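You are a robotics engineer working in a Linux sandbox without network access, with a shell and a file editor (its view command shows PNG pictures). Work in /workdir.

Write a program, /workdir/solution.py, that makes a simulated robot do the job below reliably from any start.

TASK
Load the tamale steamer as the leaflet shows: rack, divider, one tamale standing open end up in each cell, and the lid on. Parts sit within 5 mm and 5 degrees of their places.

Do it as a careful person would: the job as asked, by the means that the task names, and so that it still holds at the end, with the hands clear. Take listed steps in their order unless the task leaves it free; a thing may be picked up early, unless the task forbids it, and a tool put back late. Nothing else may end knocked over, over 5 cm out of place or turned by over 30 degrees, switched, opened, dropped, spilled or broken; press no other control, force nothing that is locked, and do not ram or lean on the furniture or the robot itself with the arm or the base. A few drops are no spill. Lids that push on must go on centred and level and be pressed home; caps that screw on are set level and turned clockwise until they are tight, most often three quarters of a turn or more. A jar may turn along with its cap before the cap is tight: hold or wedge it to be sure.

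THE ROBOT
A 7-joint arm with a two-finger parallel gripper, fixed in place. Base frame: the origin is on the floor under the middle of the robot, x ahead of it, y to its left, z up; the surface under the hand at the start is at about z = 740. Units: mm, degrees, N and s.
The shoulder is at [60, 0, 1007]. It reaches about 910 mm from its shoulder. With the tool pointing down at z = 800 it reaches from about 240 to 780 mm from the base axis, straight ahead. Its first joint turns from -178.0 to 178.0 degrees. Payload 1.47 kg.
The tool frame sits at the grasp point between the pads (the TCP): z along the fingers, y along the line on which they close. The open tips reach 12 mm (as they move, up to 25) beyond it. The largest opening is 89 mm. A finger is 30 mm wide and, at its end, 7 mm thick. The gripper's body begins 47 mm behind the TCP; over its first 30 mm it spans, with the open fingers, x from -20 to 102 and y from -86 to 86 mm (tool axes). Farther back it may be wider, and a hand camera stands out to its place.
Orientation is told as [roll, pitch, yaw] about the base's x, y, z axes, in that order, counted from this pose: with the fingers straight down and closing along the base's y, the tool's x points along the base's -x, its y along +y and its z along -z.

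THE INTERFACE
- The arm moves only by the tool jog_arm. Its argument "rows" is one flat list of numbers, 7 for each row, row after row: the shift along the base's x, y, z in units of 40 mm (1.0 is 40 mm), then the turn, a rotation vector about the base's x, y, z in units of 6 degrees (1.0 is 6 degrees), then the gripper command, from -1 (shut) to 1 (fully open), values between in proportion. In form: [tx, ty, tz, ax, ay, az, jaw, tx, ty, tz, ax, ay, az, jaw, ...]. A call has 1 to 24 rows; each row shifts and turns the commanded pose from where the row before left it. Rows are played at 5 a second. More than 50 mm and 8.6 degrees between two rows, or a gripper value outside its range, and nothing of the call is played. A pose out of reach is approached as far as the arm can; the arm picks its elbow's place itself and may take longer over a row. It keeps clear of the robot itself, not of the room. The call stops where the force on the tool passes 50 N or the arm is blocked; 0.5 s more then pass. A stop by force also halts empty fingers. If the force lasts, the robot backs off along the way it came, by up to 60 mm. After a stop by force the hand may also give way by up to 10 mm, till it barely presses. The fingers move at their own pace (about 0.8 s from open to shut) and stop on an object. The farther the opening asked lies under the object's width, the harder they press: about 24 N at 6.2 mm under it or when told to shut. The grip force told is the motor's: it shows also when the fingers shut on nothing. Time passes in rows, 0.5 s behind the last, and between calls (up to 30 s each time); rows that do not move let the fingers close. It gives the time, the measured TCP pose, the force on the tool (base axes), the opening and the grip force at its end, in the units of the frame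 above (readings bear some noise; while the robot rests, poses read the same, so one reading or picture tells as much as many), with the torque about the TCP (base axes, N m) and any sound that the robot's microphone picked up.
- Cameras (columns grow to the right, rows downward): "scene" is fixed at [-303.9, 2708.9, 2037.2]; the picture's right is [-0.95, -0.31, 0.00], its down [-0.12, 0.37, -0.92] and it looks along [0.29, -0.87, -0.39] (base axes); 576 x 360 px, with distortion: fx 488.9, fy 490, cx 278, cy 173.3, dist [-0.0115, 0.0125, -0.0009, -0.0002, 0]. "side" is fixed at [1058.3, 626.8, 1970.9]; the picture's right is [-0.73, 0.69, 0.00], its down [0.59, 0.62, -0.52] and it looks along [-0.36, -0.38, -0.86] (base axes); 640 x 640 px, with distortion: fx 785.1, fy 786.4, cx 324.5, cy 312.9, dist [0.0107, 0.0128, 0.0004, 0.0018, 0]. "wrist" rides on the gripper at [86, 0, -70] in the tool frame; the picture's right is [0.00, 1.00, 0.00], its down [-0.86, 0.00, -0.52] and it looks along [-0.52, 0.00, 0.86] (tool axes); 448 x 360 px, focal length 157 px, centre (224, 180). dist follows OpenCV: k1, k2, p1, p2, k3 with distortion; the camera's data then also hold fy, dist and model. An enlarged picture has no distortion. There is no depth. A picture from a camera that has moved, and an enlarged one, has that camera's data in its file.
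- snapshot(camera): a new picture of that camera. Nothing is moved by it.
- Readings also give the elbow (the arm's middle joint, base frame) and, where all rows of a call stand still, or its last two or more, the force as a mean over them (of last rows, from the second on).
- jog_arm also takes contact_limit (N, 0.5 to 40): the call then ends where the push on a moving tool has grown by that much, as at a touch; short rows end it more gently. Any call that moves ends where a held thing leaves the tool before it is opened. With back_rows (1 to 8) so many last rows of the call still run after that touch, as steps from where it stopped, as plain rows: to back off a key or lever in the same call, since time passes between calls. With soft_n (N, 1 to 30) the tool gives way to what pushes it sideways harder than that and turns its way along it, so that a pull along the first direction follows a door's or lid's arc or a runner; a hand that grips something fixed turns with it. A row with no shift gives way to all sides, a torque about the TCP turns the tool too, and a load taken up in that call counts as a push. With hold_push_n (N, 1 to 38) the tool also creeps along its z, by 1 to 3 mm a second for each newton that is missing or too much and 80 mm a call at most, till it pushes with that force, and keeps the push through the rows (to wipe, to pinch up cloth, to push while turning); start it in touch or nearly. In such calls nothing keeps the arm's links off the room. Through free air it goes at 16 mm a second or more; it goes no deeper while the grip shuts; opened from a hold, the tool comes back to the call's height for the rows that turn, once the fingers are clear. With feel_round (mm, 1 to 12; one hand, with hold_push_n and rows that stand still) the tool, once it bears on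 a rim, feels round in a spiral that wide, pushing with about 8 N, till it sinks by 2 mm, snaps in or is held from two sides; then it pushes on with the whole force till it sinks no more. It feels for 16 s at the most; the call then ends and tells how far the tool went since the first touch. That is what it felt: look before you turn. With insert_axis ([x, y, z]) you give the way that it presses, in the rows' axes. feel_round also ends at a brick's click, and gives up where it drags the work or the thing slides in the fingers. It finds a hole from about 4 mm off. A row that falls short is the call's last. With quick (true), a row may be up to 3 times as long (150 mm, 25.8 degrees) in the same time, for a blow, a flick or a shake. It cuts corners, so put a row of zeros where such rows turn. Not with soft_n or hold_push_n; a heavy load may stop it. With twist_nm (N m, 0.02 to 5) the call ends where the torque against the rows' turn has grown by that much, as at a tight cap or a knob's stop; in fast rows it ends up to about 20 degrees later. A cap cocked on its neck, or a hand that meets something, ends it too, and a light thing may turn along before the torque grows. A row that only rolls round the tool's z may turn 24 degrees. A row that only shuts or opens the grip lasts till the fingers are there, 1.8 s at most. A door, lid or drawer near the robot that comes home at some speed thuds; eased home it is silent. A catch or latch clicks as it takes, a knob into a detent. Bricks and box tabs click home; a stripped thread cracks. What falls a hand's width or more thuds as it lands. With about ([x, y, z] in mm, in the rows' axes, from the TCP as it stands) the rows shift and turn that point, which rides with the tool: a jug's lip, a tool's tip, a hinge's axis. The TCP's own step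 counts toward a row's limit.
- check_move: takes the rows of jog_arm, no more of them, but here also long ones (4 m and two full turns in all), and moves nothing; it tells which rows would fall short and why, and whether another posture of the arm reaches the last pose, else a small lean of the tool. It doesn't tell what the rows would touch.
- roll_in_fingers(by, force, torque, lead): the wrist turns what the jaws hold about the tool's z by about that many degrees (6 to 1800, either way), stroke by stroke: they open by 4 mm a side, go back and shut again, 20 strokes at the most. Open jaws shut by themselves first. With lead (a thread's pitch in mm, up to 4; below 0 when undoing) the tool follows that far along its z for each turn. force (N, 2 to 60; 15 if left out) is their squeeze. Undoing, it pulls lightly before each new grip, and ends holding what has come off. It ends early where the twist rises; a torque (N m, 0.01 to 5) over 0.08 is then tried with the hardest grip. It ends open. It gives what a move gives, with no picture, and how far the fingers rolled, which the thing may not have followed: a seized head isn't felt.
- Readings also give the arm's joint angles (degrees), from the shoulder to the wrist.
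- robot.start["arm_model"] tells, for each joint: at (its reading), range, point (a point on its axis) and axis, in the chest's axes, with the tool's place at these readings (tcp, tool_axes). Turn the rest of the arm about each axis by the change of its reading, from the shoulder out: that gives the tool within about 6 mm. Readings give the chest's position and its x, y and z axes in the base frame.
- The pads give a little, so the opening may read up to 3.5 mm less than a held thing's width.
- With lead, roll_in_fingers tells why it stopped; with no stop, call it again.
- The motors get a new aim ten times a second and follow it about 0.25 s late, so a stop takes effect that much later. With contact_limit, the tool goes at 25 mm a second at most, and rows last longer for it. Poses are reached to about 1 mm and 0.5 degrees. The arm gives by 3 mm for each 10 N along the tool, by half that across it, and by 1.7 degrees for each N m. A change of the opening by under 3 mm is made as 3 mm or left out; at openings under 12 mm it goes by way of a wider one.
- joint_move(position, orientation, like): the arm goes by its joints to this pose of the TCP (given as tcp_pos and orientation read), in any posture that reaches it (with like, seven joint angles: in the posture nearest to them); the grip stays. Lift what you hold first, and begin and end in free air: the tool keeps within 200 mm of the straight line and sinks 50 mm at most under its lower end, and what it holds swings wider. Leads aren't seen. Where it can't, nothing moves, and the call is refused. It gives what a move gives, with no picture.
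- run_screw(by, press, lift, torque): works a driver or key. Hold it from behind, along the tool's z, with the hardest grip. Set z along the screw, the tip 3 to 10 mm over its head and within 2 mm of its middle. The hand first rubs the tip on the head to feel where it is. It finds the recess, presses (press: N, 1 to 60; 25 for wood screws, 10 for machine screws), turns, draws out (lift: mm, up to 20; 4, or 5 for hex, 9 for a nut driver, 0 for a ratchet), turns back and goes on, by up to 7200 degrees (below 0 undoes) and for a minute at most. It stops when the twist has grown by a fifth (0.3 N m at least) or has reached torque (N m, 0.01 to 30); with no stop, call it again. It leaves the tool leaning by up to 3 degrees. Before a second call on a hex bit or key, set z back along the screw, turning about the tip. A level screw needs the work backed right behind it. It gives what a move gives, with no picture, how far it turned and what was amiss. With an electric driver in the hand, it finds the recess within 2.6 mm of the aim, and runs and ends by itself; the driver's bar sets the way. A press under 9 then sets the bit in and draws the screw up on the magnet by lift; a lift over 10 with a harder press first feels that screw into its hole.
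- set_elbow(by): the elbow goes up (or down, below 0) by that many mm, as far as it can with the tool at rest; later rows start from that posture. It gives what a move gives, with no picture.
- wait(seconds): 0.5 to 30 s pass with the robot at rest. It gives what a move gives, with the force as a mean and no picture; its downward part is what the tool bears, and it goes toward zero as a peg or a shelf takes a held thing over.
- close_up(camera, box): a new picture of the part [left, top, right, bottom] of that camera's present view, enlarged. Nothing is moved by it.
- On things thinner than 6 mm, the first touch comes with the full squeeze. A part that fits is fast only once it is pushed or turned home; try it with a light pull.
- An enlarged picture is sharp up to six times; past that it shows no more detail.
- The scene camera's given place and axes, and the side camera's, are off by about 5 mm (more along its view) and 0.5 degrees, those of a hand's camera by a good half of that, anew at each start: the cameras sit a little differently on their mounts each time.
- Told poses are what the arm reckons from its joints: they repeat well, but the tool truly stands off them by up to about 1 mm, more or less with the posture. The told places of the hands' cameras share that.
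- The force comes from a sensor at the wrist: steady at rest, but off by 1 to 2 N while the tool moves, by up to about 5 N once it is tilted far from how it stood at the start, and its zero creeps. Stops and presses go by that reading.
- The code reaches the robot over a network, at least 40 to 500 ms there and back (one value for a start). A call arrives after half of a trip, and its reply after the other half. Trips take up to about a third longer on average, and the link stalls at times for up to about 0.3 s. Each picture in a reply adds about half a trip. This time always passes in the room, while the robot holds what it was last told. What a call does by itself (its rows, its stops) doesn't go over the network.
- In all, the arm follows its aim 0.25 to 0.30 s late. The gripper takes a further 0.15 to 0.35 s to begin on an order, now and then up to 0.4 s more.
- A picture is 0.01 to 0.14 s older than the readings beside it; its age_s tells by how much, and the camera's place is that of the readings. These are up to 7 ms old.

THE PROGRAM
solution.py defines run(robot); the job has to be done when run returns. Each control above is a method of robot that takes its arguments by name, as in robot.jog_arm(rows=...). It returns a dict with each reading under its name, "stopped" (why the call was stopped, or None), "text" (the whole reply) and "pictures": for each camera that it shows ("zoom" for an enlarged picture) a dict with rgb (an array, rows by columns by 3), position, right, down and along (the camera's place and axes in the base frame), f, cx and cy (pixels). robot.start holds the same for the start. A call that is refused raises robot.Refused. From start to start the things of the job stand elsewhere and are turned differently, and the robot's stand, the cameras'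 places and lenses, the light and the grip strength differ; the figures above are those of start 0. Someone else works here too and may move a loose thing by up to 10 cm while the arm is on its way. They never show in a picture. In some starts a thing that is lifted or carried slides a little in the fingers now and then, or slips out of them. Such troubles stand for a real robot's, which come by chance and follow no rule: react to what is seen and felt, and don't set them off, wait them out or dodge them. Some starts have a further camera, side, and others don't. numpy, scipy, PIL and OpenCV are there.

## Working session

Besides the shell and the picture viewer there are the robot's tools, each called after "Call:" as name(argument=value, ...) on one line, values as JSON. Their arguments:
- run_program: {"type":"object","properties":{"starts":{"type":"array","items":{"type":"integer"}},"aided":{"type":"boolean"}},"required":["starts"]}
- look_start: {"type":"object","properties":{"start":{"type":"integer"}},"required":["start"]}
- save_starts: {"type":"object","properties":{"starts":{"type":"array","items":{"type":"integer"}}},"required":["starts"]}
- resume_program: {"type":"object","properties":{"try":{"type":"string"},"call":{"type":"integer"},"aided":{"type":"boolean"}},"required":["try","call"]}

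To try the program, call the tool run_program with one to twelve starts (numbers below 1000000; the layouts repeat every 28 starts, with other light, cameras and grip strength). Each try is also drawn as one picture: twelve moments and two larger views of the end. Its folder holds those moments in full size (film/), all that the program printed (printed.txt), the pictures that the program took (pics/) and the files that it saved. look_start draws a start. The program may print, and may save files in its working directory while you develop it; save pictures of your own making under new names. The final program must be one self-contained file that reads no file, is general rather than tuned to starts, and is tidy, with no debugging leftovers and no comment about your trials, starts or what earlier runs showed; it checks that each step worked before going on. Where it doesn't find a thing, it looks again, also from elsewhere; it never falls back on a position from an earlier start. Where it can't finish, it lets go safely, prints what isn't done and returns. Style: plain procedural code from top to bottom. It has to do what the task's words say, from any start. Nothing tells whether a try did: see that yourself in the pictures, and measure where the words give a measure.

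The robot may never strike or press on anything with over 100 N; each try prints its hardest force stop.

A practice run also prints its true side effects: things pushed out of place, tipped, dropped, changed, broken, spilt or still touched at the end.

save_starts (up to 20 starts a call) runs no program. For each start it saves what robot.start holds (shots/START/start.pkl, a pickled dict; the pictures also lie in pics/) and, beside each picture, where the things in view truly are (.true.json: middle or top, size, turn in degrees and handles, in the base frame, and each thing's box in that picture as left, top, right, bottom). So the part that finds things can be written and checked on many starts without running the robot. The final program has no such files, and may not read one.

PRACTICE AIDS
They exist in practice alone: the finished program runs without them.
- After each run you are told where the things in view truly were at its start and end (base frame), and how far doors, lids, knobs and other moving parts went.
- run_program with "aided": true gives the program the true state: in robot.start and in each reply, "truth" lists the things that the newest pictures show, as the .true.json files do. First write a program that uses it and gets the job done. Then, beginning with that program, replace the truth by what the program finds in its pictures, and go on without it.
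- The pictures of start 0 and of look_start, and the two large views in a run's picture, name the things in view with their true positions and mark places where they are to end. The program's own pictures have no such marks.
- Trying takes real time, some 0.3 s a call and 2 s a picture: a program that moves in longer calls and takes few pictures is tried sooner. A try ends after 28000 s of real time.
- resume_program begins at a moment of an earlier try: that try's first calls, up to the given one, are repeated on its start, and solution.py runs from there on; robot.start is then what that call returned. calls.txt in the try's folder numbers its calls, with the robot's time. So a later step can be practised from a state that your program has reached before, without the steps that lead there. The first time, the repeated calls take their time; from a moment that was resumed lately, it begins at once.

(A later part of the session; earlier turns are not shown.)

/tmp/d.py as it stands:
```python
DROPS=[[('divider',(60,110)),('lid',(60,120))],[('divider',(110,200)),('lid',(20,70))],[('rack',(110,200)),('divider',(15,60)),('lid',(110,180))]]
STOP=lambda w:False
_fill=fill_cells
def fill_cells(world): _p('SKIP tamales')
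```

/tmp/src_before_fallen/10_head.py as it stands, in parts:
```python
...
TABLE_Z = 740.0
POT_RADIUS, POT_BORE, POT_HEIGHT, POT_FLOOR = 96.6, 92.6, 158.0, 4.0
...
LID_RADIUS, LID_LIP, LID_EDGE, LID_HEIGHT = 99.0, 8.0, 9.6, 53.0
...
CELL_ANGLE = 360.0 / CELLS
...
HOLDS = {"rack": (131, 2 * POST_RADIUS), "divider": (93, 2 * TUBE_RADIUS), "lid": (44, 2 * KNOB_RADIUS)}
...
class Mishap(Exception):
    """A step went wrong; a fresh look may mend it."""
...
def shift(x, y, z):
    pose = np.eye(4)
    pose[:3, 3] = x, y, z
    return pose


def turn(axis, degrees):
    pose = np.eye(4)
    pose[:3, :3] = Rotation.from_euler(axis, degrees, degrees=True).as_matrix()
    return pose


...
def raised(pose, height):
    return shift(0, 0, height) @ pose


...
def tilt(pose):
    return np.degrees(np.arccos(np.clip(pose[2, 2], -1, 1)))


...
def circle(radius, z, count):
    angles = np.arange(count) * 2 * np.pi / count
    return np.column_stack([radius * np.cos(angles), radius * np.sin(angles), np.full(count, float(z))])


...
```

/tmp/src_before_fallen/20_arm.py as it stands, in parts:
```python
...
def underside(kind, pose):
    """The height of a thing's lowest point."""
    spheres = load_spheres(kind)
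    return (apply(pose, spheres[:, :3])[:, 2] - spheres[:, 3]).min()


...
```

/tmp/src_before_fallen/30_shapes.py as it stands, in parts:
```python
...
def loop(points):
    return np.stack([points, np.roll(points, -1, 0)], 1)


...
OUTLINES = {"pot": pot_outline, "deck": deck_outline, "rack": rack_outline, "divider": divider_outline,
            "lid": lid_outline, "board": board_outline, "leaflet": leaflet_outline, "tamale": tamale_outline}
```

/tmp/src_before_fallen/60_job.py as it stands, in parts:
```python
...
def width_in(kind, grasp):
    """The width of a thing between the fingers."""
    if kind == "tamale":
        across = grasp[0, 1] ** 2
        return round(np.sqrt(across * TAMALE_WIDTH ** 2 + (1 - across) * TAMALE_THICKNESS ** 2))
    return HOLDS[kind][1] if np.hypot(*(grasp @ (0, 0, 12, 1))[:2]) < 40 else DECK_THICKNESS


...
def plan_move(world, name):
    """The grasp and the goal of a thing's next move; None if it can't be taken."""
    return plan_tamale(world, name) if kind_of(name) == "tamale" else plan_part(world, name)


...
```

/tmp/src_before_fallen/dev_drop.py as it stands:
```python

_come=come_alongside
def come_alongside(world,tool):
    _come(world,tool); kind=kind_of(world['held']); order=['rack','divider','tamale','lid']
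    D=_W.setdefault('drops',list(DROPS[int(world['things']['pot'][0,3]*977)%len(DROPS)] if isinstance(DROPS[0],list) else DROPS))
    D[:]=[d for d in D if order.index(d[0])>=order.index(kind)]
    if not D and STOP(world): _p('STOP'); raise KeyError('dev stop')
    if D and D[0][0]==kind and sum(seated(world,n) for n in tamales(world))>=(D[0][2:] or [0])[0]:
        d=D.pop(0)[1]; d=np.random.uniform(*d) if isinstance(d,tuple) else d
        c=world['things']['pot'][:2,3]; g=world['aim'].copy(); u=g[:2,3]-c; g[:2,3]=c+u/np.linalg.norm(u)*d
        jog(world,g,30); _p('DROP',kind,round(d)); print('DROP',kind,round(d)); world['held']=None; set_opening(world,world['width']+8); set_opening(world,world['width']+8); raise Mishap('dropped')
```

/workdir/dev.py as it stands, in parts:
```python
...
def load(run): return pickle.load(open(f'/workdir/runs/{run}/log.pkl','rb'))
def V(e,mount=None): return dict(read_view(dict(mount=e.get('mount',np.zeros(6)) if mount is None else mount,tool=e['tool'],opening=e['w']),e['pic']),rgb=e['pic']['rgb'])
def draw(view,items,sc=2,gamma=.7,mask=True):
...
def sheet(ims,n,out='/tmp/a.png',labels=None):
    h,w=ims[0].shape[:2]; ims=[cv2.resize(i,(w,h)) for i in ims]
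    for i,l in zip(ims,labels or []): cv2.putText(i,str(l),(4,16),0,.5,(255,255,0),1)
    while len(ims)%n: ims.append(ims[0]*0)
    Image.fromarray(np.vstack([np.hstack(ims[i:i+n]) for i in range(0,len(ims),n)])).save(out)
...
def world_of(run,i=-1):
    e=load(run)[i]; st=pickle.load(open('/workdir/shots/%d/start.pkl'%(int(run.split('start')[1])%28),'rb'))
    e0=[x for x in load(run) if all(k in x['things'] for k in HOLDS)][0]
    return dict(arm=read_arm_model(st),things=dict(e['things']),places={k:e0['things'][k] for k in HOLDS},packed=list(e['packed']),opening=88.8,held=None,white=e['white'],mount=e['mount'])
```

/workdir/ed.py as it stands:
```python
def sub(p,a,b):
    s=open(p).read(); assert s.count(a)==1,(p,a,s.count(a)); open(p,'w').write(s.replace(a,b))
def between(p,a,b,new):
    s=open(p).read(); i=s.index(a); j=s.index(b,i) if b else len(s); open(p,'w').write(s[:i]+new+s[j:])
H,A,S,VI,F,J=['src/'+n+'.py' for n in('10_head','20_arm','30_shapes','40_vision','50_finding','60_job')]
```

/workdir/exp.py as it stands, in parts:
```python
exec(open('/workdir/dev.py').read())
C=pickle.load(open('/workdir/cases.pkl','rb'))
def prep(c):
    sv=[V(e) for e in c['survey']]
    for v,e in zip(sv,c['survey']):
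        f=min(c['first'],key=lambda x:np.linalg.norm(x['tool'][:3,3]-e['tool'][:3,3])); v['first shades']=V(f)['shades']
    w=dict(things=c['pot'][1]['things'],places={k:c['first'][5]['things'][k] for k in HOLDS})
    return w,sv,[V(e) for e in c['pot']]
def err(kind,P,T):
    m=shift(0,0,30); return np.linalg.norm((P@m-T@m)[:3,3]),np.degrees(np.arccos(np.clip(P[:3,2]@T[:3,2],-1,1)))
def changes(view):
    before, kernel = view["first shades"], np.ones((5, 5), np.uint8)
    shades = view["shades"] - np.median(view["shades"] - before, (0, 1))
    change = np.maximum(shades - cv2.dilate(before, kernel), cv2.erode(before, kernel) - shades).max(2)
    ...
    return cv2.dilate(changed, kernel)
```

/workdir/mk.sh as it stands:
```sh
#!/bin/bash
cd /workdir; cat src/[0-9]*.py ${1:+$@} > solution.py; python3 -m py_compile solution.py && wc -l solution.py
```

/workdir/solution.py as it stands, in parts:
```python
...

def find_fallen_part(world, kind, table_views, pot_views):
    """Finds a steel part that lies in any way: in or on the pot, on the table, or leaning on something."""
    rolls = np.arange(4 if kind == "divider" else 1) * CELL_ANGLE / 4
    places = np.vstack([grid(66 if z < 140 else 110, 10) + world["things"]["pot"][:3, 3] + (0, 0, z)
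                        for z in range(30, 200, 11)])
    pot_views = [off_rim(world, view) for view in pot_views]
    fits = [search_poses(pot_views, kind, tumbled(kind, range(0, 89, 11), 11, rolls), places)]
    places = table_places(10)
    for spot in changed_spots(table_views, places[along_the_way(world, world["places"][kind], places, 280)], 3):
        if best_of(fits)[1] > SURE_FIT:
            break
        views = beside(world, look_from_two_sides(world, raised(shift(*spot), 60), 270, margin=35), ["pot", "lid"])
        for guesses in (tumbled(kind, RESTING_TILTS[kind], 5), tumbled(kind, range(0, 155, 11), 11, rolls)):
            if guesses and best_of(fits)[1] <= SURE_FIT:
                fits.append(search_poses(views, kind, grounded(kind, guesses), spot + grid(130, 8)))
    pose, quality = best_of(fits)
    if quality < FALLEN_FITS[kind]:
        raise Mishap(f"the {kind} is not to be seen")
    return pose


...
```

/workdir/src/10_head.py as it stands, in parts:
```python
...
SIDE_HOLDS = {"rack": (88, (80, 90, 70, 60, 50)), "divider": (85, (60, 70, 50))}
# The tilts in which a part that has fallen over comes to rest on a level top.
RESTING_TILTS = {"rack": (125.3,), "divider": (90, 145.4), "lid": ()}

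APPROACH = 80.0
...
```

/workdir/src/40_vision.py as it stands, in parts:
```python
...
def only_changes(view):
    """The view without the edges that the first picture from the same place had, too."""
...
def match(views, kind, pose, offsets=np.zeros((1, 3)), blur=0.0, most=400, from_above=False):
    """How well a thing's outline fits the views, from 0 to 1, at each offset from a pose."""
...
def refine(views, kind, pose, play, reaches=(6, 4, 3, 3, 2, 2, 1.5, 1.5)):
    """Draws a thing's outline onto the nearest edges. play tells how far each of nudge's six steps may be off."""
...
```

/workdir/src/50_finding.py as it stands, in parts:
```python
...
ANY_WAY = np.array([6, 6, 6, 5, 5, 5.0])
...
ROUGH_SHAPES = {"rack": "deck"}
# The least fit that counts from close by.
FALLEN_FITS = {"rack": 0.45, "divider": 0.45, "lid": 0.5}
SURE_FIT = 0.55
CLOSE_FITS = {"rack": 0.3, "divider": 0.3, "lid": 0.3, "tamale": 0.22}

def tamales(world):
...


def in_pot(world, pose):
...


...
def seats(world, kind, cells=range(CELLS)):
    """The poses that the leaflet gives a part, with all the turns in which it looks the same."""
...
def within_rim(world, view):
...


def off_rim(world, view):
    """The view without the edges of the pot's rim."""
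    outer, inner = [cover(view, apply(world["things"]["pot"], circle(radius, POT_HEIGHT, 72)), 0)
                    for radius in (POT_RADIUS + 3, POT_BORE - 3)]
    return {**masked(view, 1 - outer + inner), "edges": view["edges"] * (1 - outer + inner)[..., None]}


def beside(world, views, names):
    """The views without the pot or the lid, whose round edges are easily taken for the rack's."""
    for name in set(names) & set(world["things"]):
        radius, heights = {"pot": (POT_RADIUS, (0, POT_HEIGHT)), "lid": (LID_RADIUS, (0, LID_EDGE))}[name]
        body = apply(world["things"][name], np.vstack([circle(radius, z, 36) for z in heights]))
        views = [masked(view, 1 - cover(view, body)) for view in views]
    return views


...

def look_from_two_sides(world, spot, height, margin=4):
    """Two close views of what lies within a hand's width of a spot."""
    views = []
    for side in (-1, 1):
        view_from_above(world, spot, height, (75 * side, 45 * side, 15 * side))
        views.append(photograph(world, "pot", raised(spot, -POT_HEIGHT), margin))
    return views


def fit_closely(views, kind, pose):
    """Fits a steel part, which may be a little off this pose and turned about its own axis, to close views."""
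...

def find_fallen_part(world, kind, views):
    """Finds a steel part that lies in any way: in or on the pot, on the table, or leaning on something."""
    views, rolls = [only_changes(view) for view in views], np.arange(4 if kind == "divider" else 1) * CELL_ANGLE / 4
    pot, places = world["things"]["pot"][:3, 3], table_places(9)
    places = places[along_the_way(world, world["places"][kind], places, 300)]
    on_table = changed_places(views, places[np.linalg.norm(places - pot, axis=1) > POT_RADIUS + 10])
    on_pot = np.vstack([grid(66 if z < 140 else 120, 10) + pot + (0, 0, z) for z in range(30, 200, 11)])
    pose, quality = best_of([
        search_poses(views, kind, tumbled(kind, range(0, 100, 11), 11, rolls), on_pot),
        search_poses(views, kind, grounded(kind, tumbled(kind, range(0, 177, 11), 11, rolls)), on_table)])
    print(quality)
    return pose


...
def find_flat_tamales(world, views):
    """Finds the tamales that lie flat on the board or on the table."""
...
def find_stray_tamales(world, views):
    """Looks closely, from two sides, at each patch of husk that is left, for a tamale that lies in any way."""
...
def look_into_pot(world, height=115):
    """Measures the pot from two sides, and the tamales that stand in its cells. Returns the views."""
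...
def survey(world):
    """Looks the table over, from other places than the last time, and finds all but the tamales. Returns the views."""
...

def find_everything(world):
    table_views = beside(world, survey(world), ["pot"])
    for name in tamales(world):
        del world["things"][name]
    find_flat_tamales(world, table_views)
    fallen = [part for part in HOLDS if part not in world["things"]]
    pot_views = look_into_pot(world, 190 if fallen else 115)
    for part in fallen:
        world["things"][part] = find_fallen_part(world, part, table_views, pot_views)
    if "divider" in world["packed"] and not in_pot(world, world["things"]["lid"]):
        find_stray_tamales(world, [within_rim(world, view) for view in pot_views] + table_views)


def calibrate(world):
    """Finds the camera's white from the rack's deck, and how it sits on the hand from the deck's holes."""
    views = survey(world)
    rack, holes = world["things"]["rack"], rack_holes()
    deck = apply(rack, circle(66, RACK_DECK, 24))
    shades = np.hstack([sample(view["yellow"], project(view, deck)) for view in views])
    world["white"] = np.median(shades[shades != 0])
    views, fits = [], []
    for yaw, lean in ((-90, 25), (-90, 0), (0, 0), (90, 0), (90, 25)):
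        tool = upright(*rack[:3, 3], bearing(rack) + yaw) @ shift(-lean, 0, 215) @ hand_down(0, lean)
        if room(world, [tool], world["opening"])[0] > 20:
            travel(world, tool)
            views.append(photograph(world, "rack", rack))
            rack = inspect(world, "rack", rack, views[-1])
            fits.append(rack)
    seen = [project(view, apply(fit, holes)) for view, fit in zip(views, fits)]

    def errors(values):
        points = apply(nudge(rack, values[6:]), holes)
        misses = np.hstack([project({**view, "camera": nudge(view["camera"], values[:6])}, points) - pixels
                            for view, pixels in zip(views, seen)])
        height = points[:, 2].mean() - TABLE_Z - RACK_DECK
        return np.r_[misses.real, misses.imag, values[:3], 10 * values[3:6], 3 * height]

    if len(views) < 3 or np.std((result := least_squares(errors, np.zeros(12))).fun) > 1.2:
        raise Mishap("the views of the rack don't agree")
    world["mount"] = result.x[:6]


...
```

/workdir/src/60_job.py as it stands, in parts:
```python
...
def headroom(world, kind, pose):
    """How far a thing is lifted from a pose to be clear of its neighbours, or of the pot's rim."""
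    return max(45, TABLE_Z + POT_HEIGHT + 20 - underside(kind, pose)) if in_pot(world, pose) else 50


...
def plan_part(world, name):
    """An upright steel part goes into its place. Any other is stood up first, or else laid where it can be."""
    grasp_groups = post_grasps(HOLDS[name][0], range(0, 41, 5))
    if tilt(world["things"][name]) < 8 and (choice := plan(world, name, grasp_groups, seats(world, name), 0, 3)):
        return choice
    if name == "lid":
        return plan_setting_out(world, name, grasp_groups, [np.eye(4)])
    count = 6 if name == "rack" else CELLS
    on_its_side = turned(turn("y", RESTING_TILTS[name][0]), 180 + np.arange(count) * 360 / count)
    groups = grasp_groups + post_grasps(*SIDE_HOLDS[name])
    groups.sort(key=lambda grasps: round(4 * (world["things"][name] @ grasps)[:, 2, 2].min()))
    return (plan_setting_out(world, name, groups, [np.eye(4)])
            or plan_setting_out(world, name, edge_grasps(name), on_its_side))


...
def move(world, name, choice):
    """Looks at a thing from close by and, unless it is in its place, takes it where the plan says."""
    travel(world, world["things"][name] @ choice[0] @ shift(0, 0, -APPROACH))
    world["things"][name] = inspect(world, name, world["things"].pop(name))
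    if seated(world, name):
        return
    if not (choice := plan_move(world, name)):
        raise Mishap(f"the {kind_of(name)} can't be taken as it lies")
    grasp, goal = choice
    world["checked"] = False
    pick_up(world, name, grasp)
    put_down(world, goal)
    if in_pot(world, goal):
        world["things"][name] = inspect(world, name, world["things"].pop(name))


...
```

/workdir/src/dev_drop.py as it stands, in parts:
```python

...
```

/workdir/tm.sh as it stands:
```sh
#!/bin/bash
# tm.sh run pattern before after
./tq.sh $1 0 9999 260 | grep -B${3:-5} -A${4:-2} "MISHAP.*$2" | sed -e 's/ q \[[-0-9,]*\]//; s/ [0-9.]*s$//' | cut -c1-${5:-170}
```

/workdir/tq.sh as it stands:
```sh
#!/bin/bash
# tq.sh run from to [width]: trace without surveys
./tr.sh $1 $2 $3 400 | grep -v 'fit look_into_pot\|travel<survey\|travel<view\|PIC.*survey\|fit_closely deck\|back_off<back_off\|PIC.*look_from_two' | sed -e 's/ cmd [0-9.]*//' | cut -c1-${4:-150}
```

```bash
cd /workdir && export OMP_NUM_THREADS=1 OPENBLAS_NUM_THREADS=1; cat > /tmp/e.py <<'EOF'
exec(open('/workdir/ed.py').read())
sub(F,'''def find_fallen_part(world, kind, views):
    """Finds a steel part that lies in any way: in or on the pot, on the table, or leaning on something."""
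    views, rolls = [only_changes(view) for view in views], np.arange(4 if kind == "divider" else 1) * CELL_ANGLE / 4
''','''def find_fallen_part(world, kind, table_views, pot_views):
    """Finds a steel part that lies in any way: in or on the pot, on the table, or leaning on something."""
    pose, quality = fit_closely(pot_views, kind, seats(world, kind)[0])
    if quality > 0.5:
        return pose
    views = [only_changes(view) for view in table_views]
    rolls = np.arange(4 if kind == "divider" else 1) * CELL_ANGLE / 4
''')
sub(F,'''    print(quality)
    return pose
''','''    if quality < 0.3:
        raise Mishap(f"the {kind} is not to be seen")
    return fit_closely(views, kind, pose)[0]
''')
between(F,"def off_rim(","def beside(","")
between(F,"# The least fit that counts from close by.","CLOSE_FITS","# The least fit that counts from close by.\n")
between(F,"def find_everything(","def calibrate(",'''def find_everything(world):
    table_views = survey(world)
    outer_views = beside(world, table_views, ["pot"])
    for name in tamales(world):
        del world["things"][name]
    find_flat_tamales(world, outer_views)
    fallen = [part for part in HOLDS if part not in world["things"]]
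    pot_views = look_into_pot(world, 190 if fallen else 115)
    for part in fallen:
        world["things"][part] = find_fallen_part(world, part, table_views, pot_views)
    if "divider" in world["packed"] and not in_pot(world, world["things"]["lid"]):
        find_stray_tamales(world, [within_rim(world, view) for view in pot_views] + outer_views)


''')
sub(F,'''def look_from_two_sides(world, spot, height, margin=4):''','''def look_from_two_sides(world, spot, height):''')
sub(F,'''raised(spot, -POT_HEIGHT), margin))''','''raised(spot, -POT_HEIGHT), margin=4))''')
sub(H,'''# The tilts in which a part that has fallen over comes to rest on a level top.
RESTING_TILTS = {"rack": (125.3,), "divider": (90, 145.4), "lid": ()}
''','''# The tilt in which such a part rests on a level top.
SIDE_TILTS = {"rack": 125.3, "divider": 90}
''')
sub(J,'RESTING_TILTS[name][0]','SIDE_TILTS[name]')
sub(J,'''    return max(45, TABLE_Z + POT_HEIGHT + 20 - underside(kind, pose)) if in_pot(world, pose) else 50
''','''    if in_pot(world, pose):
        return max(45, TABLE_Z + POT_HEIGHT + 20 - underside(kind, pose))
    return 110 if kind in HOLDS and tilt(pose) > 8 else 50
''')
sub(J,'''        if not (choice := plan_move(world, name)):
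            raise Mishap(f"the {name} can't be taken as it lies")
''','''        if not (choice := plan_move(world, name)):
            del world["things"][name]
            raise Mishap(f"the {name} can't be taken as it lies")
''')
EOF
python3 /tmp/e.py; cat > /tmp/t.py <<'EOF'
exec(open('/workdir/exp.py').read())
for c in C:
    kind=c['kind']; w=world_of(c['run'],c['i']+1); T=c['P']; w['things'][kind]=T; t0=time.time()
    r=plan_move(w,kind)
    s=''
    if r:
        tool=T@r[0]; s=f"grasp lean {180-tilt(r[0]):.0f} tool tilt {180-tilt(tool):.0f} width {width_in(kind,r[0])} goal {r[1][:3,3].round()} tilt {tilt(r[1]):.0f}"
    print(c['k'],kind,round(tilt(T)),T[:3,3].round(),s or None)
EOF
python3 /tmp/t.py
```

```text
0 rack 126 [ 488. -177.  829.] grasp lean 80 tool tilt 46 width 14.0 goal [ 423. -300.  740.] tilt 0
1 rack 1 [498. -71. 874.] grasp lean 0 tool tilt 1 width 14.0 goal [455.   1. 744.] tilt 0
2 rack 126 [ 559. -114.  829.] grasp lean 90 tool tilt 45 width 14.0 goal [ 494. -115.  740.] tilt 0
5 rack 12 [605.  73. 876.] grasp lean 0 tool tilt 12 width 14.0 goal [ 494. -115.  740.] tilt 0
6 divider 162 [ 591. -291.  849.] grasp lean 130 tool tilt 33 width 3.0 goal [ 559. -115.  820.] tilt 90
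7 divider 6 [605.  80. 895.] grasp lean 0 tool tilt 6 width 24.4 goal [612. 111. 770.] tilt 0
8 rack 124 [584. -79. 825.] grasp lean 80 tool tilt 44 width 14.0 goal [ 510. -147.  740.] tilt 0
9 rack 126 [494. -72. 830.] grasp lean 80 tool tilt 46 width 14.0 goal [ 510. -147.  740.] tilt 0
12 rack 126 [ 582. -210.  829.] grasp lean 90 tool tilt 38 width 14.0 goal [ 540. -266.  740.] tilt 0
15 rack 0 [586.  -2. 741.] grasp lean 0 tool tilt 0 width 14.0 goal [585.  -1. 744.] tilt 0
17 rack 0 [423.   3. 742.] grasp lean 0 tool tilt 0 width 14.0 goal [426.   5. 744.] tilt 0
18 rack 0 [458.  -0. 739.] grasp lean 0 tool tilt 0 width 14.0 goal [457.  -0. 744.] tilt 0
19 divider 145 [ 635. -391.  835.] grasp lean 130 tool tilt 38 width 3.0 goal [ 571. -163.  820.] tilt 90
20 lid 13 [531.  48. 898.] grasp lean 0 tool tilt 13 width 33.6 goal [ 571. -163.  740.] tilt 0
21 divider 49 [584. -38. 866.] grasp lean 25 tool tilt 31 width 24.4 goal [ 585. -216.  740.] tilt 0
22 divider 74 [470. -35. 884.] grasp lean 60 tool tilt 14 width 24.4 goal [ 547. -193.  740.] tilt 0
23 divider 90 [512.  41. 910.] grasp lean 70 tool tilt 42 width 24.4 goal [ 547. -193.  740.] tilt 0
24 divider 96 [539.  76. 918.] grasp lean 70 tool tilt 27 width 24.4 goal [ 547. -193.  740.] tilt 0
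25 rack 45 [590. -29. 786.] grasp lean 20 tool tilt 33 width 14.0 goal [ 499. -117.  740.] tilt 0
26 divider 4 [601.  59. 897.] grasp lean 0 tool tilt 4 width 24.4 goal [615. 113. 770.] tilt 0
27 lid 70 [593.   2. 830.] grasp lean 15 tool tilt 58 width 33.6 goal [ 542. -244.  740.] tilt 0
29 divider 90 [613.  21. 818.] grasp lean 70 tool tilt 35 width 24.4 goal [ 598. -182.  740.] tilt 0
30 divider 146 [ 644. -324.  836.] grasp lean 130 tool tilt 16 width 3.0 goal [ 541. -260.  820.] tilt 90
31 lid 10 [510. -19. 894.] grasp lean 0 tool tilt 10 width 33.6 goal [ 541. -260.  740.] tilt 0
32 rack 27 [ 550. -198.  770.] grasp lean 0 tool tilt 27 width 14.0 goal [ 446. -226.  740.] tilt 0
```

```bash
cd /workdir && ./mk.sh src/dev_tail.py /tmp/d.py src/dev_drop.py
```

```text
1548 solution.py
```

Call:
run_program(starts=[57,58,59,61,63,64,65,66], aided=true)

```text
start 57: the program ran to its end; ended at 1062 s after 517 calls; force stops 0; side effects: none; picture: runs/025_start57/film.png
truly, at the start (base frame, mm): steamer pot middle [580.0, 2.0, 819.0], turned -3.0 degrees; steamer rack middle [527.0, -213.0, 814.0], turned -91.0 degrees; steamer divider middle [758.0, -236.0, 796.0], turned -84.0 degrees; husk tamale middle [520.0, 416.0, 768.0], turned -94.0 degrees; husk tamale middle [514.0, 338.0, 768.0], turned -94.0 degrees; husk tamale middle [508.0, 260.0, 768.0], turned -94.0 degrees; husk tamale middle [502.0, 183.0, 768.0], turned -94.0 degrees; husk tamale middle [664.0, 366.0, 768.0], turned -94.0 degrees; husk tamale middle [659.0, 288.0, 768.0], turned -94.0 degrees; husk tamale middle [653.0, 211.0, 768.0], turned -94.0 degrees; steamer lid middle [509.0, -453.0, 766.0], turned -11.0 degrees
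truly, at the end (base frame, mm): steamer pot middle [580.0, 2.0, 819.0], turned -3.0 degrees; steamer rack middle [581.0, 3.0, 818.0], turned -2.0 degrees; steamer divider middle [579.0, 7.0, 826.0], turned -54.0 degrees; husk tamale middle [520.0, 416.0, 768.0], turned -94.0 degrees; husk tamale middle [514.0, 338.0, 768.0], turned -94.0 degrees; husk tamale middle [508.0, 260.0, 768.0], turned -94.0 degrees; husk tamale middle [502.0, 183.0, 768.0], turned -94.0 degrees; steamer lid middle [683.0, -242.0, 770.0], turned 56.0 degrees
DROP divider 68
Mishap: dropped.
DROP lid 95
Mishap: dropped.
Mishap: the lid can't be taken as it lies.
Mishap: the fingers missed the lid.
Mishap: the fingers missed the lid.
Mishap: the fingers missed the lid.
Mishap: the fingers missed the lid.
Mishap: the fingers missed the lid.
Mishap: the fingers missed the lid.
Mishap: the fingers missed the lid.
Mishap: the fingers missed the lid.
Mishap: the fingers missed the lid.
Mishap: the fingers missed the lid.
Stopped, as it went wrong too often. Not done: lid.

start 58: the program ran to its end; ended at 504 s after 266 calls; force stops 0; side effects: none; picture: runs/025_start58/film.png
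truly, at the start (base frame, mm): steamer pot middle [425.0, 7.0, 819.0], turned -1.0 degrees; steamer rack middle [365.0, -202.0, 814.0], turned -180.0 degrees; steamer divider middle [725.0, -187.0, 796.0], turned 77.0 degrees; husk tamale middle [357.0, 447.0, 768.0], turned -83.0 degrees; husk tamale middle [367.0, 370.0, 768.0], turned -83.0 degrees; husk tamale middle [377.0, 292.0, 768.0], turned -83.0 degrees; husk tamale middle [386.0, 215.0, 768.0], turned -83.0 degrees; husk tamale middle [509.0, 427.0, 768.0], turned -83.0 degrees; husk tamale middle [519.0, 349.0, 768.0], turned -83.0 degrees; husk tamale middle [528.0, 272.0, 768.0], turned -83.0 degrees; steamer lid middle [414.0, -483.0, 766.0], turned -42.0 degrees
truly, at the end (base frame, mm): steamer pot middle [425.0, 7.0, 819.0], turned -1.0 degrees; husk tamale middle [357.0, 447.0, 768.0], turned -83.0 degrees; husk tamale middle [367.0, 370.0, 768.0], turned -83.0 degrees; husk tamale middle [377.0, 292.0, 768.0], turned -83.0 degrees; husk tamale middle [386.0, 215.0, 768.0], turned -83.0 degrees; husk tamale middle [509.0, 427.0, 768.0], turned -83.0 degrees; husk tamale middle [519.0, 349.0, 768.0], turned -83.0 degrees; husk tamale middle [528.0, 272.0, 768.0], turned -83.0 degrees; steamer lid middle [425.0, 7.0, 916.0], turned -12.0 degrees
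Mishap: the rack slipped out of the fingers.
DROP divider 121
Mishap: dropped.
DROP lid 29
Mishap: dropped.
The steamer is loaded.

start 59: the program ran to its end; ended at 503 s after 277 calls; force stops 0; side effects: none; picture: runs/025_start59/film.png
truly, at the start (base frame, mm): steamer pot middle [612.0, 110.0, 819.0], turned -4.0 degrees; steamer rack middle [496.0, -119.0, 814.0], turned -169.0 degrees; steamer divider middle [754.0, -118.0, 796.0], turned 91.0 degrees; husk tamale middle [490.0, 543.0, 768.0], turned -89.0 degrees; husk tamale middle [492.0, 465.0, 768.0], turned -89.0 degrees; husk tamale middle [493.0, 387.0, 768.0], turned -89.0 degrees; husk tamale middle [495.0, 309.0, 768.0], turned -89.0 degrees; husk tamale middle [639.0, 506.0, 768.0], turned -89.0 degrees; husk tamale middle [641.0, 428.0, 768.0], turned -89.0 degrees; husk tamale middle [642.0, 350.0, 768.0], turned -89.0 degrees; steamer lid middle [581.0, -371.0, 766.0], turned -17.0 degrees
truly, at the end (base frame, mm): steamer pot middle [612.0, 110.0, 819.0], turned -4.0 degrees; husk tamale middle [490.0, 543.0, 768.0], turned -89.0 degrees; husk tamale middle [492.0, 465.0, 768.0], turned -89.0 degrees; husk tamale middle [493.0, 387.0, 768.0], turned -89.0 degrees; husk tamale middle [495.0, 309.0, 768.0], turned -89.0 degrees; husk tamale middle [639.0, 506.0, 768.0], turned -89.0 degrees; husk tamale middle [641.0, 428.0, 768.0], turned -89.0 degrees; husk tamale middle [642.0, 350.0, 768.0], turned -89.0 degrees; steamer lid middle [613.0, 109.0, 916.0], turned 57.0 degrees
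DROP divider 116
Mishap: dropped.
Mishap: the lid slipped out of the fingers.
DROP lid 61
Mishap: dropped.
The steamer is loaded.

start 61: the program ran to its end; ended at 1005 s after 614 calls; force stops 0; side effects: none; picture: runs/025_start61/film.png
truly, at the start (base frame, mm): steamer pot middle [492.0, 63.0, 819.0], turned -5.0 degrees; steamer rack middle [362.0, -199.0, 814.0], turned -88.0 degrees; steamer divider middle [673.0, -176.0, 796.0], turned -73.0 degrees; husk tamale middle [363.0, 482.0, 768.0], turned -84.0 degrees; husk tamale middle [371.0, 404.0, 768.0], turned -84.0 degrees; husk tamale middle [380.0, 327.0, 768.0], turned -84.0 degrees; husk tamale middle [388.0, 249.0, 768.0], turned -84.0 degrees; husk tamale middle [514.0, 459.0, 768.0], turned -84.0 degrees; husk tamale middle [523.0, 381.0, 768.0], turned -84.0 degrees; husk tamale middle [531.0, 304.0, 768.0], turned -84.0 degrees; steamer lid middle [607.0, -454.0, 766.0], turned 11.0 degrees; tamale board middle [450.0, 373.0, 746.0], turned -84.0 degrees
truly, at the end (base frame, mm): steamer pot middle [492.0, 63.0, 819.0], turned -5.0 degrees; husk tamale middle [363.0, 482.0, 768.0], turned -84.0 degrees; husk tamale middle [371.0, 404.0, 768.0], turned -84.0 degrees; husk tamale middle [380.0, 327.0, 768.0], turned -84.0 degrees; husk tamale middle [388.0, 249.0, 768.0], turned -84.0 degrees; husk tamale middle [514.0, 459.0, 768.0], turned -84.0 degrees; husk tamale middle [523.0, 381.0, 768.0], turned -84.0 degrees; husk tamale middle [531.0, 304.0, 768.0], turned -84.0 degrees; steamer lid middle [494.0, 54.0, 921.0], turned 56.0 degrees; tamale board middle [450.0, 373.0, 746.0], turned -84.0 degrees
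DROP divider 149
Mishap: dropped.
DROP lid 30
Mishap: dropped.
Mishap: the lid is not in the fingers as it should be.
Mishap: the lid is not in the fingers as it should be.
Mishap: the lid is not in the fingers as it should be.
Mishap: the lid is not in the fingers as it should be.
Mishap: the lid is not in the fingers as it should be.
Mishap: the lid is not in the fingers as it should be.
Mishap: the lid is not in the fingers as it should be.
Mishap: the lid is not in the fingers as it should be.
Mishap: the lid is not in the fingers as it should be.
Mishap: the lid is not in the fingers as it should be.
Mishap: the lid is not in the fingers as it should be.
Stopped, as it went wrong too often. Not done: lid.

start 63: the program ran to its end; ended at 647 s after 317 calls; force stops 0; side effects: none; picture: runs/025_start63/film.png
truly, at the start (base frame, mm): steamer pot middle [494.0, -6.0, 819.0], turned 1.0 degrees; steamer rack middle [374.0, -229.0, 814.0], turned -90.0 degrees; steamer divider middle [654.0, -217.0, 796.0], turned -89.0 degrees; husk tamale middle [402.0, 254.0, 768.0], turned -80.0 degrees; husk tamale middle [416.0, 177.0, 768.0], turned -80.0 degrees; husk tamale middle [541.0, 319.0, 768.0], turned -80.0 degrees; steamer lid middle [447.0, -464.0, 766.0], turned -176.0 degrees
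truly, at the end (base frame, mm): steamer pot middle [494.0, -6.0, 819.0], turned 1.0 degrees; husk tamale middle [374.0, 407.0, 768.0], turned -80.0 degrees; husk tamale middle [388.0, 330.0, 768.0], turned -80.0 degrees; husk tamale middle [402.0, 254.0, 768.0], turned -80.0 degrees; husk tamale middle [416.0, 177.0, 768.0], turned -80.0 degrees; husk tamale middle [527.0, 395.0, 768.0], turned -80.0 degrees; husk tamale middle [541.0, 319.0, 768.0], turned -80.0 degrees; husk tamale middle [555.0, 242.0, 768.0], turned -80.0 degrees; steamer lid middle [495.0, -6.0, 916.0], turned -112.0 degrees
DROP divider 116
Mishap: dropped.
Mishap: the divider is not where it should be.
Mishap: the divider slipped out of the fingers.
Mishap: the divider slipped out of the fingers.
DROP lid 39
Mishap: dropped.
The steamer is loaded.

start 64: the program ran to its end; ended at 484 s after 258 calls; force stops 0; side effects: none; picture: runs/025_start64/film.png
truly, at the start (base frame, mm): steamer pot middle [585.0, 50.0, 819.0], turned 0.0 degrees; steamer rack middle [531.0, -184.0, 814.0], turned -90.0 degrees; steamer divider middle [772.0, -170.0, 796.0], turned -94.0 degrees; husk tamale middle [474.0, 463.0, 768.0], turned -77.0 degrees; husk tamale middle [492.0, 388.0, 768.0], turned -77.0 degrees; husk tamale middle [510.0, 312.0, 768.0], turned -77.0 degrees; husk tamale middle [528.0, 236.0, 768.0], turned -77.0 degrees; husk tamale middle [627.0, 460.0, 768.0], turned -77.0 degrees; husk tamale middle [645.0, 384.0, 768.0], turned -77.0 degrees; husk tamale middle [663.0, 308.0, 768.0], turned -77.0 degrees; steamer lid middle [540.0, -410.0, 766.0], turned 93.0 degrees
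truly, at the end (base frame, mm): steamer pot middle [585.0, 53.0, 819.0], turned 0.0 degrees; steamer rack middle [586.0, 53.0, 818.0], turned -1.0 degrees; steamer divider middle [587.0, 57.0, 826.0], turned -104.0 degrees; husk tamale middle [474.0, 463.0, 768.0], turned -77.0 degrees; husk tamale middle [492.0, 388.0, 768.0], turned -77.0 degrees; husk tamale middle [510.0, 312.0, 768.0], turned -77.0 degrees; husk tamale middle [528.0, 236.0, 768.0], turned -77.0 degrees; husk tamale middle [627.0, 460.0, 768.0], turned -77.0 degrees; husk tamale middle [645.0, 384.0, 768.0], turned -77.0 degrees; husk tamale middle [663.0, 308.0, 768.0], turned -77.0 degrees; steamer lid middle [586.0, 54.0, 916.0], turned 153.0 degrees
DROP rack 169
Mishap: dropped.
DROP divider 39
Mishap: dropped.
DROP lid 164
Mishap: dropped.
The steamer is loaded.

start 65: the program ran to its end; ended at 682 s after 411 calls; force stops 0; side effects: none; picture: runs/025_start65/film.png
truly, at the start (base frame, mm): steamer pot middle [584.0, -2.0, 819.0], turned 4.0 degrees; steamer rack middle [465.0, -261.0, 814.0], turned -84.0 degrees; steamer divider middle [752.0, -287.0, 796.0], turned 62.0 degrees; husk tamale middle [412.0, 415.0, 768.0], turned -89.0 degrees; husk tamale middle [413.0, 337.0, 768.0], turned -89.0 degrees; husk tamale middle [414.0, 259.0, 768.0], turned -89.0 degrees; husk tamale middle [415.0, 181.0, 768.0], turned -89.0 degrees; husk tamale middle [560.0, 378.0, 768.0], turned -89.0 degrees; husk tamale middle [561.0, 300.0, 768.0], turned -89.0 degrees; husk tamale middle [563.0, 222.0, 768.0], turned -89.0 degrees; steamer lid middle [509.0, -493.0, 766.0], turned 87.0 degrees; tamale board middle [488.0, 299.0, 746.0], turned -89.0 degrees
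truly, at the end (base frame, mm): steamer pot middle [585.0, -1.0, 819.0], turned 4.0 degrees; husk tamale middle [412.0, 415.0, 768.0], turned -89.0 degrees; husk tamale middle [413.0, 337.0, 768.0], turned -89.0 degrees; husk tamale middle [414.0, 259.0, 768.0], turned -89.0 degrees; husk tamale middle [415.0, 181.0, 768.0], turned -89.0 degrees; husk tamale middle [560.0, 378.0, 768.0], turned -89.0 degrees; husk tamale middle [561.0, 300.0, 768.0], turned -89.0 degrees; husk tamale middle [563.0, 222.0, 768.0], turned -89.0 degrees; steamer lid middle [586.0, 0.0, 916.0], turned 156.0 degrees
Mishap: the rack slipped out of the fingers.
DROP divider 148
Mishap: dropped.
Mishap: the divider slipped out of the fingers.
DROP lid 69
Mishap: dropped.
Mishap: the lid doesn't go down into its place.
Mishap: the lid doesn't go down into its place.
The steamer is loaded.

start 66: the program ran to its end; ended at 481 s after 267 calls; force stops 0; side effects: none; picture: runs/025_start66/film.png
truly, at the start (base frame, mm): steamer pot middle [456.0, 0.0, 819.0], turned 1.0 degrees; steamer rack middle [395.0, -234.0, 814.0], turned -92.0 degrees; steamer divider middle [620.0, -227.0, 796.0], turned -65.0 degrees; husk tamale middle [410.0, 412.0, 768.0], turned -90.0 degrees; husk tamale middle [410.0, 334.0, 768.0], turned -90.0 degrees; husk tamale middle [410.0, 256.0, 768.0], turned -90.0 degrees; husk tamale middle [411.0, 178.0, 768.0], turned -90.0 degrees; husk tamale middle [558.0, 373.0, 768.0], turned -90.0 degrees; husk tamale middle [558.0, 295.0, 768.0], turned -90.0 degrees; husk tamale middle [558.0, 217.0, 768.0], turned -90.0 degrees; steamer lid middle [506.0, -511.0, 766.0], turned -65.0 degrees
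truly, at the end (base frame, mm): steamer pot middle [455.0, 0.0, 819.0], turned 1.0 degrees; husk tamale middle [410.0, 412.0, 768.0], turned -90.0 degrees; husk tamale middle [410.0, 334.0, 768.0], turned -90.0 degrees; husk tamale middle [410.0, 256.0, 768.0], turned -90.0 degrees; husk tamale middle [411.0, 178.0, 768.0], turned -90.0 degrees; husk tamale middle [558.0, 373.0, 768.0], turned -90.0 degrees; husk tamale middle [558.0, 295.0, 768.0], turned -90.0 degrees; husk tamale middle [558.0, 217.0, 768.0], turned -90.0 degrees; steamer lid middle [457.0, 1.0, 916.0], turned 48.0 degrees
Mishap: the divider slipped out of the fingers.
DROP divider 62
Mishap: dropped.
DROP lid 90
Mishap: dropped.
The steamer is loaded.
```

```bash
cd /workdir && ./tm.sh 025_start61 "not in the fingers" 14 0 170 | grep -v TRUE | head -16; echo; ./tm.sh 025_start65 "go down" 26 0 170 | grep -v "TRUE\|PIC" | head -24; grep "fit .* lid" runs/025_start57/trace.txt | tail -3; cat > /tmp/t.py <<'EOF'
exec(open('/workdir/dev.py').read())
ims=[];lab=[]
for run,tags in (('025_start61',('inspect<move','inspect<take','inspect_grip')),('025_start57',('survey','inspect<move','inspect<take'))):
    L=load(run)
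    for t in tags:
        i=[i for i,e in enumerate(L) if e['tag'].startswith(t)][-2 if t!='survey' else -1]; e=L[i]
        ims.append(draw(V(e),[(f[1],f[2]) for f in e['fits'] if f[1]=='lid'][-2:],sc=1,mask=False)); lab.append(f'{run} {i} {t}')
sheet(ims,3,labels=lab)
EOF
python3 /tmp/t.py
```

```text
213 370.2 travel<move [494.5,36.4,1045.9] [-0.4,-0.3,-145.4] F [-0.2,-0.4,-0.3] w 88.8 0.0 
214 371.6 travel<move [495.8,48.1,1026.2] [0.0,-0.7,-170.1] F [-0.1,-0.1,0.1] w 88.8 0.1 
215 PIC 40 inspect<move
    fit fit_closely lid q 0.36 [491.4,47.5,890.1] err [-10.4,8.9,-7.4] yaw -0.0 tilt 0.5/16
    plan lid ([493.0,63.0,890.0],'tilt',0,'lean',0)
216 374.5 jog<travel<pick_up [492.0,46.8,1026.3] [-0.1,-0.6,-171.0] F [0.1,-0.4,-0.1] w 88.8 0.0 
217 376.4 set_opening<pick_up<move [492.0,46.8,1026.2] [-0.1,-0.6,-171.0] F [0.2,-0.3,0.0] w 64.1 0.0 
218 380.2 jog<take_hold<pick_up [492.0,46.8,946.0] [0.0,-0.6,-171.0] F [0.0,-0.4,0.5] w 64.1 0.2 
219 382.1 set_opening<take_hold<pick_up [491.7,47.2,946.9] [-0.1,-0.6,-171.0] F [1.0,1.8,0.4] w 33.6 28.0 
220 383.4 jog<pick_up<move [491.4,47.2,991.0] [0.0,-0.6,-170.9] F [-0.1,-0.1,-2.0] w 33.6 27.9 
221 384.4 jog<travel<put_down [492.5,62.3,991.2] [0.2,-0.2,-171.0] F [0.2,-0.2,-1.8] w 33.6 27.6 
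222 PIC 41 inspect_grip<put_down<move
    fit inspect_grip lid q 0.03 [492.4,62.0,935.2] err [-0.6,2.0,15.2] yaw 0.0 tilt 0.3/0
    fit inspect_grip lid q 0.26 [494.3,62.4,940.0] err [1.3,2.4,20.0] yaw -0.0 tilt 8.7/0
MISHAP the lid is not in the fingers as it should be
--

    fit inspect_pot pot q 0.19 [585.6,-1.2,740.0] err [1.6,0.8,0.0] yaw 0.3 tilt 0.0/0
    fit inspect_pot pot q 0.19 [583.1,-2.7,740.0] err [-0.9,-0.7,0.0] yaw 0.6 tilt 0.0/0
287 501.5 jog<travel<put_down [585.6,-0.7,990.0] [-0.1,-0.1,-175.6] F [-0.3,-0.1,-1.6] w 33.5 21.8 
288 503.6 jog<lower<put_down [585.4,-1.2,952.8] [0.0,-0.4,-175.7] F [-0.9,-1.4,0.3] w 33.5 21.8 
289 505.4 jog<lower<put_down [584.7,-1.3,950.7] [0.0,-0.5,-175.6] F [-1.0,-0.8,0.0] w 33.5 22.1 stopped in row 6: the force on the tool changed by as much a
290 506.7 jog<put_down<move [585.9,-0.0,990.3] [0.1,-0.5,-175.7] F [0.2,-0.2,-1.3] w 33.5 21.8 
    fit inspect_grip lid q 0.61 [587.0,1.1,935.7] err [-0.0,1.1,7.7] yaw 0.0 tilt 1.7/0
    fit inspect_grip lid q 0.63 [586.9,1.1,935.6] err [-0.1,1.1,7.6] yaw -0.0 tilt 2.7/0
    fit inspect_pot pot q 0.17 [585.7,-1.1,740.0] err [1.7,0.9,0.0] yaw 0.3 tilt 0.0/0
    fit inspect_pot pot q 0.17 [585.7,-0.5,740.0] err [1.7,1.5,0.0] yaw 0.0 tilt 0.0/0
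293 508.0 jog<travel<put_down [586.1,-0.2,989.9] [0.3,-1.9,-176.0] F [0.1,0.0,-1.4] w 33.5 22.1 
294 510.2 jog<lower<put_down [586.3,-0.7,952.7] [0.2,-1.8,-175.9] F [-1.6,-0.8,0.5] w 33.5 21.7 
295 511.8 jog<lower<put_down [585.9,-0.9,951.2] [0.2,-2.0,-176.0] F [-0.6,-0.5,0.3] w 33.5 22.0 stopped in row 5: the force on the tool changed by as much a
296 513.0 jog<put_down<move [586.1,-1.0,989.4] [0.1,-2.5,-175.9] F [0.1,-0.1,-1.3] w 33.5 21.9 
    fit inspect_grip lid q 0.63 [586.6,0.0,934.6] err [-0.4,1.0,6.6] yaw -0.0 tilt 1.5/0
    fit inspect_grip lid q 0.63 [586.6,-0.0,934.6] err [-0.4,1.0,6.6] yaw -0.0 tilt 1.9/0
    fit inspect_pot pot q 0.19 [586.3,-1.1,740.0] err [2.3,0.9,0.0] yaw 0.3 tilt 0.0/0
    fit inspect_pot pot q 0.19 [586.3,-0.4,740.0] err [2.3,1.6,0.0] yaw 0.1 tilt 0.0/0
299 514.5 jog<travel<put_down [586.8,-0.9,989.8] [0.1,-4.3,-175.7] F [0.2,0.0,-1.4] w 33.5 21.7 
300 517.3 jog<lower<put_down [586.6,-0.6,954.2] [0.7,-4.2,-175.7] F [0.0,-0.3,-1.1] w 33.5 21.9 stopped in row 5: the force on the tool changed by as much a
301 518.5 jog<put_down<move [585.7,-1.3,989.5] [0.0,-3.9,-175.7] F [0.2,-0.2,-1.4] w 33.5 21.8 
MISHAP the lid doesn't go down into its place
--
    fit inspect_pot pot q 0.20 [586.1,-1.0,740.0] err [2.1,1.0,0.0] yaw 0.3 tilt 0.0/0
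    fit sweep_table lid q 0.36 [884.8, 145.5, 740.1] err [191.8, 394.3, -53.5] yaw -0.0 tilt 0.7/153 0.0s
    fit fit_closely lid q 0.50 [680.7, -238.3, 778.1] err [-12.2, 10.4, -15.5] yaw -0.0 tilt 26.9/153 0.0s
    fit fit_closely lid q 0.49 [680.5, -238.1, 778.7] err [-12.5, 10.7, -14.9] yaw -0.0 tilt 26.5/153 0.0s
```

View /tmp/a.png

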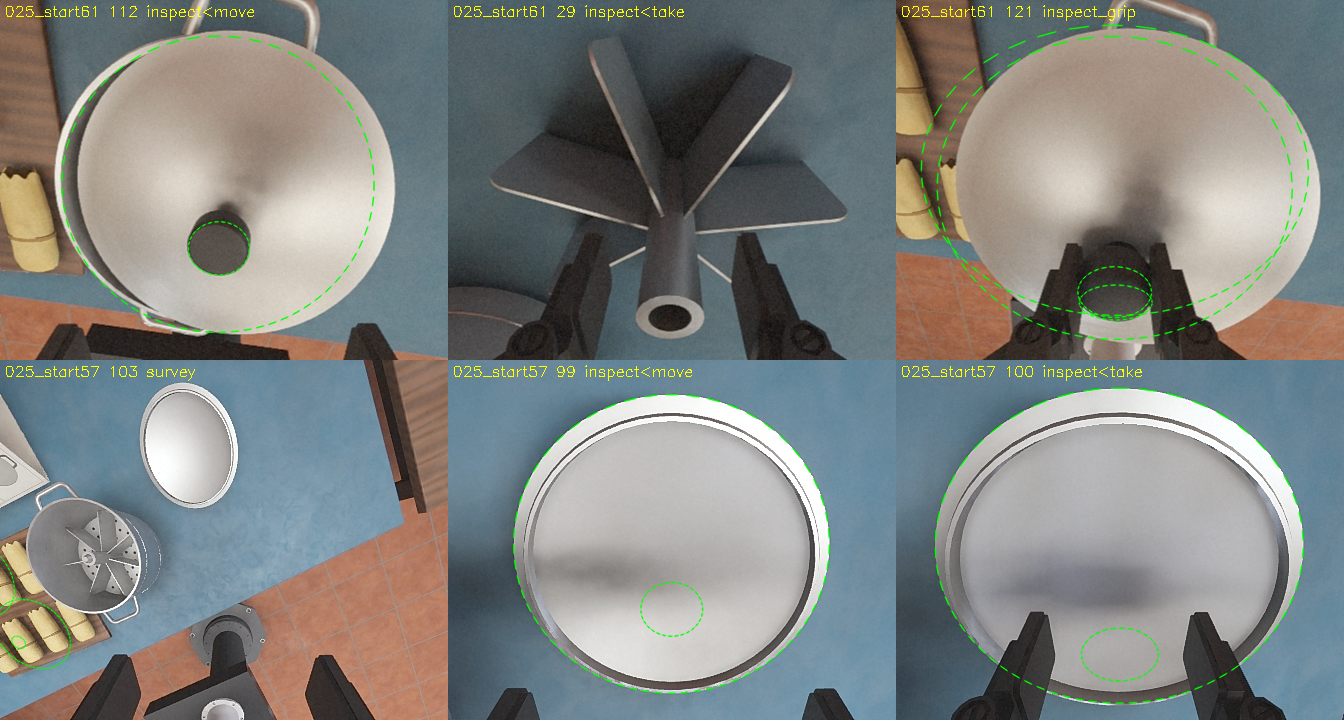

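```bash
cd /workdir && export OMP_NUM_THREADS=1 OPENBLAS_NUM_THREADS=1; cat > /tmp/t.py <<'EOF'
exec(open('/workdir/dev.py').read())
from collections import defaultdict
D=defaultdict(list)
for d in sorted(glob.glob('/workdir/runs/02[0345]*')+glob.glob('/workdir/runs/019*')):
    L=load(d.split('/')[-1])
    for e in L:
        if e['tag'].startswith('inspect<') or e['tag'].startswith('inspect_grip'):
            F=[f for f in e['fits'] if f[1] in HOLDS]
            if F and not (d.endswith(('025_start57','025_start61')) and F[0][1]=='lid'):
                D[F[0][1],e['tag'][:12]].append(max(f[3] for f in F) if 'grip' in e['tag'] else F[-1][3])
for k,v in sorted(D.items()): v=np.sort(v); print(k,len(v),v[:8].round(2),np.median(v).round(2))
L=load('025_start57'); E=[e for e in L if e['tag'].startswith('inspect<')][-4:]; vs=[V(e) for e in E]
P=[f for f in E[-1]['fits'] if f[1]=='lid'][-1][2]@shift(0,0,LID_EDGE)@turn('x',180)@shift(0,0,-LID_LIP)
OUTLINES['c']=lambda eye:loop(circle(R,Z,90))
R,Z=LID_RADIUS,LID_LIP; P=refine(vs,'c',P,ANY_WAY); print(P[:3,3],tilt(P),match(vs,'c',P))
sv=[V(e) for e in L if e['tag'].startswith('survey')][-6:]
P=refine(vs+sv,'c',P,ANY_WAY); print(P[:3,3],tilt(P),match(vs,'c',P),match(sv,'c',P),underside('lid',P))
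for Z in (0,2,4,8):
    s=[]
    for R in np.arange(82,96,1.0): s.append(match(vs,'c',P)[0])
    print(Z,np.round(s,1))
EOF
python3 /tmp/t.py
```

```text
('divider', 'inspect<move') 96 [0.04 0.05 0.06 0.07 0.07 0.07 0.08 0.1 ] 0.63
('divider', 'inspect<take') 49 [0.48 0.49 0.49 0.5  0.52 0.52 0.53 0.54] 0.61
('divider', 'inspect_grip') 27 [0.48 0.51 0.51 0.52 0.53 0.53 0.53 0.53] 0.57
('lid', 'inspect<move') 70 [0.71 0.71 0.71 0.71 0.71 0.72 0.72 0.72] 0.74
('lid', 'inspect<take') 40 [0.65 0.65 0.66 0.66 0.66 0.66 0.66 0.67] 0.68
('lid', 'inspect_grip') 31 [0.35 0.37 0.59 0.59 0.6  0.61 0.61 0.61] 0.62
('rack', 'inspect<move') 84 [0.72 0.73 0.73 0.73 0.73 0.73 0.73 0.73] 0.74
('rack', 'inspect<take') 53 [0.7  0.7  0.7  0.7  0.71 0.71 0.71 0.71] 0.72
('rack', 'inspect_grip') 31 [0.49 0.69 0.7  0.7  0.7  0.7  0.7  0.7 ] 0.71
[ 675.7  -231.96  794.08] 153.33681250058612 [0.91]
[ 675.8  -232.12  794.09] 153.46871733836585 [0.92] [0.78] 740.922289363064
0 [0.5 0.5 0.5 0.5 0.6 0.7 0.9 0.7 0.7 0.7 0.5 0.4 0.3 0.2]
2 [0.5 0.6 0.6 0.6 0.5 0.5 0.8 0.8 0.8 0.7 0.6 0.4 0.4 0.4]
4 [0.5 0.6 0.7 0.6 0.6 0.6 0.6 0.6 0.7 0.8 0.7 0.4 0.4 0.4]
8 [0.3 0.4 0.6 0.7 0.7 0.8 0.7 0.6 0.7 0.7 0.7 0.6 0.4 0.3]
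```

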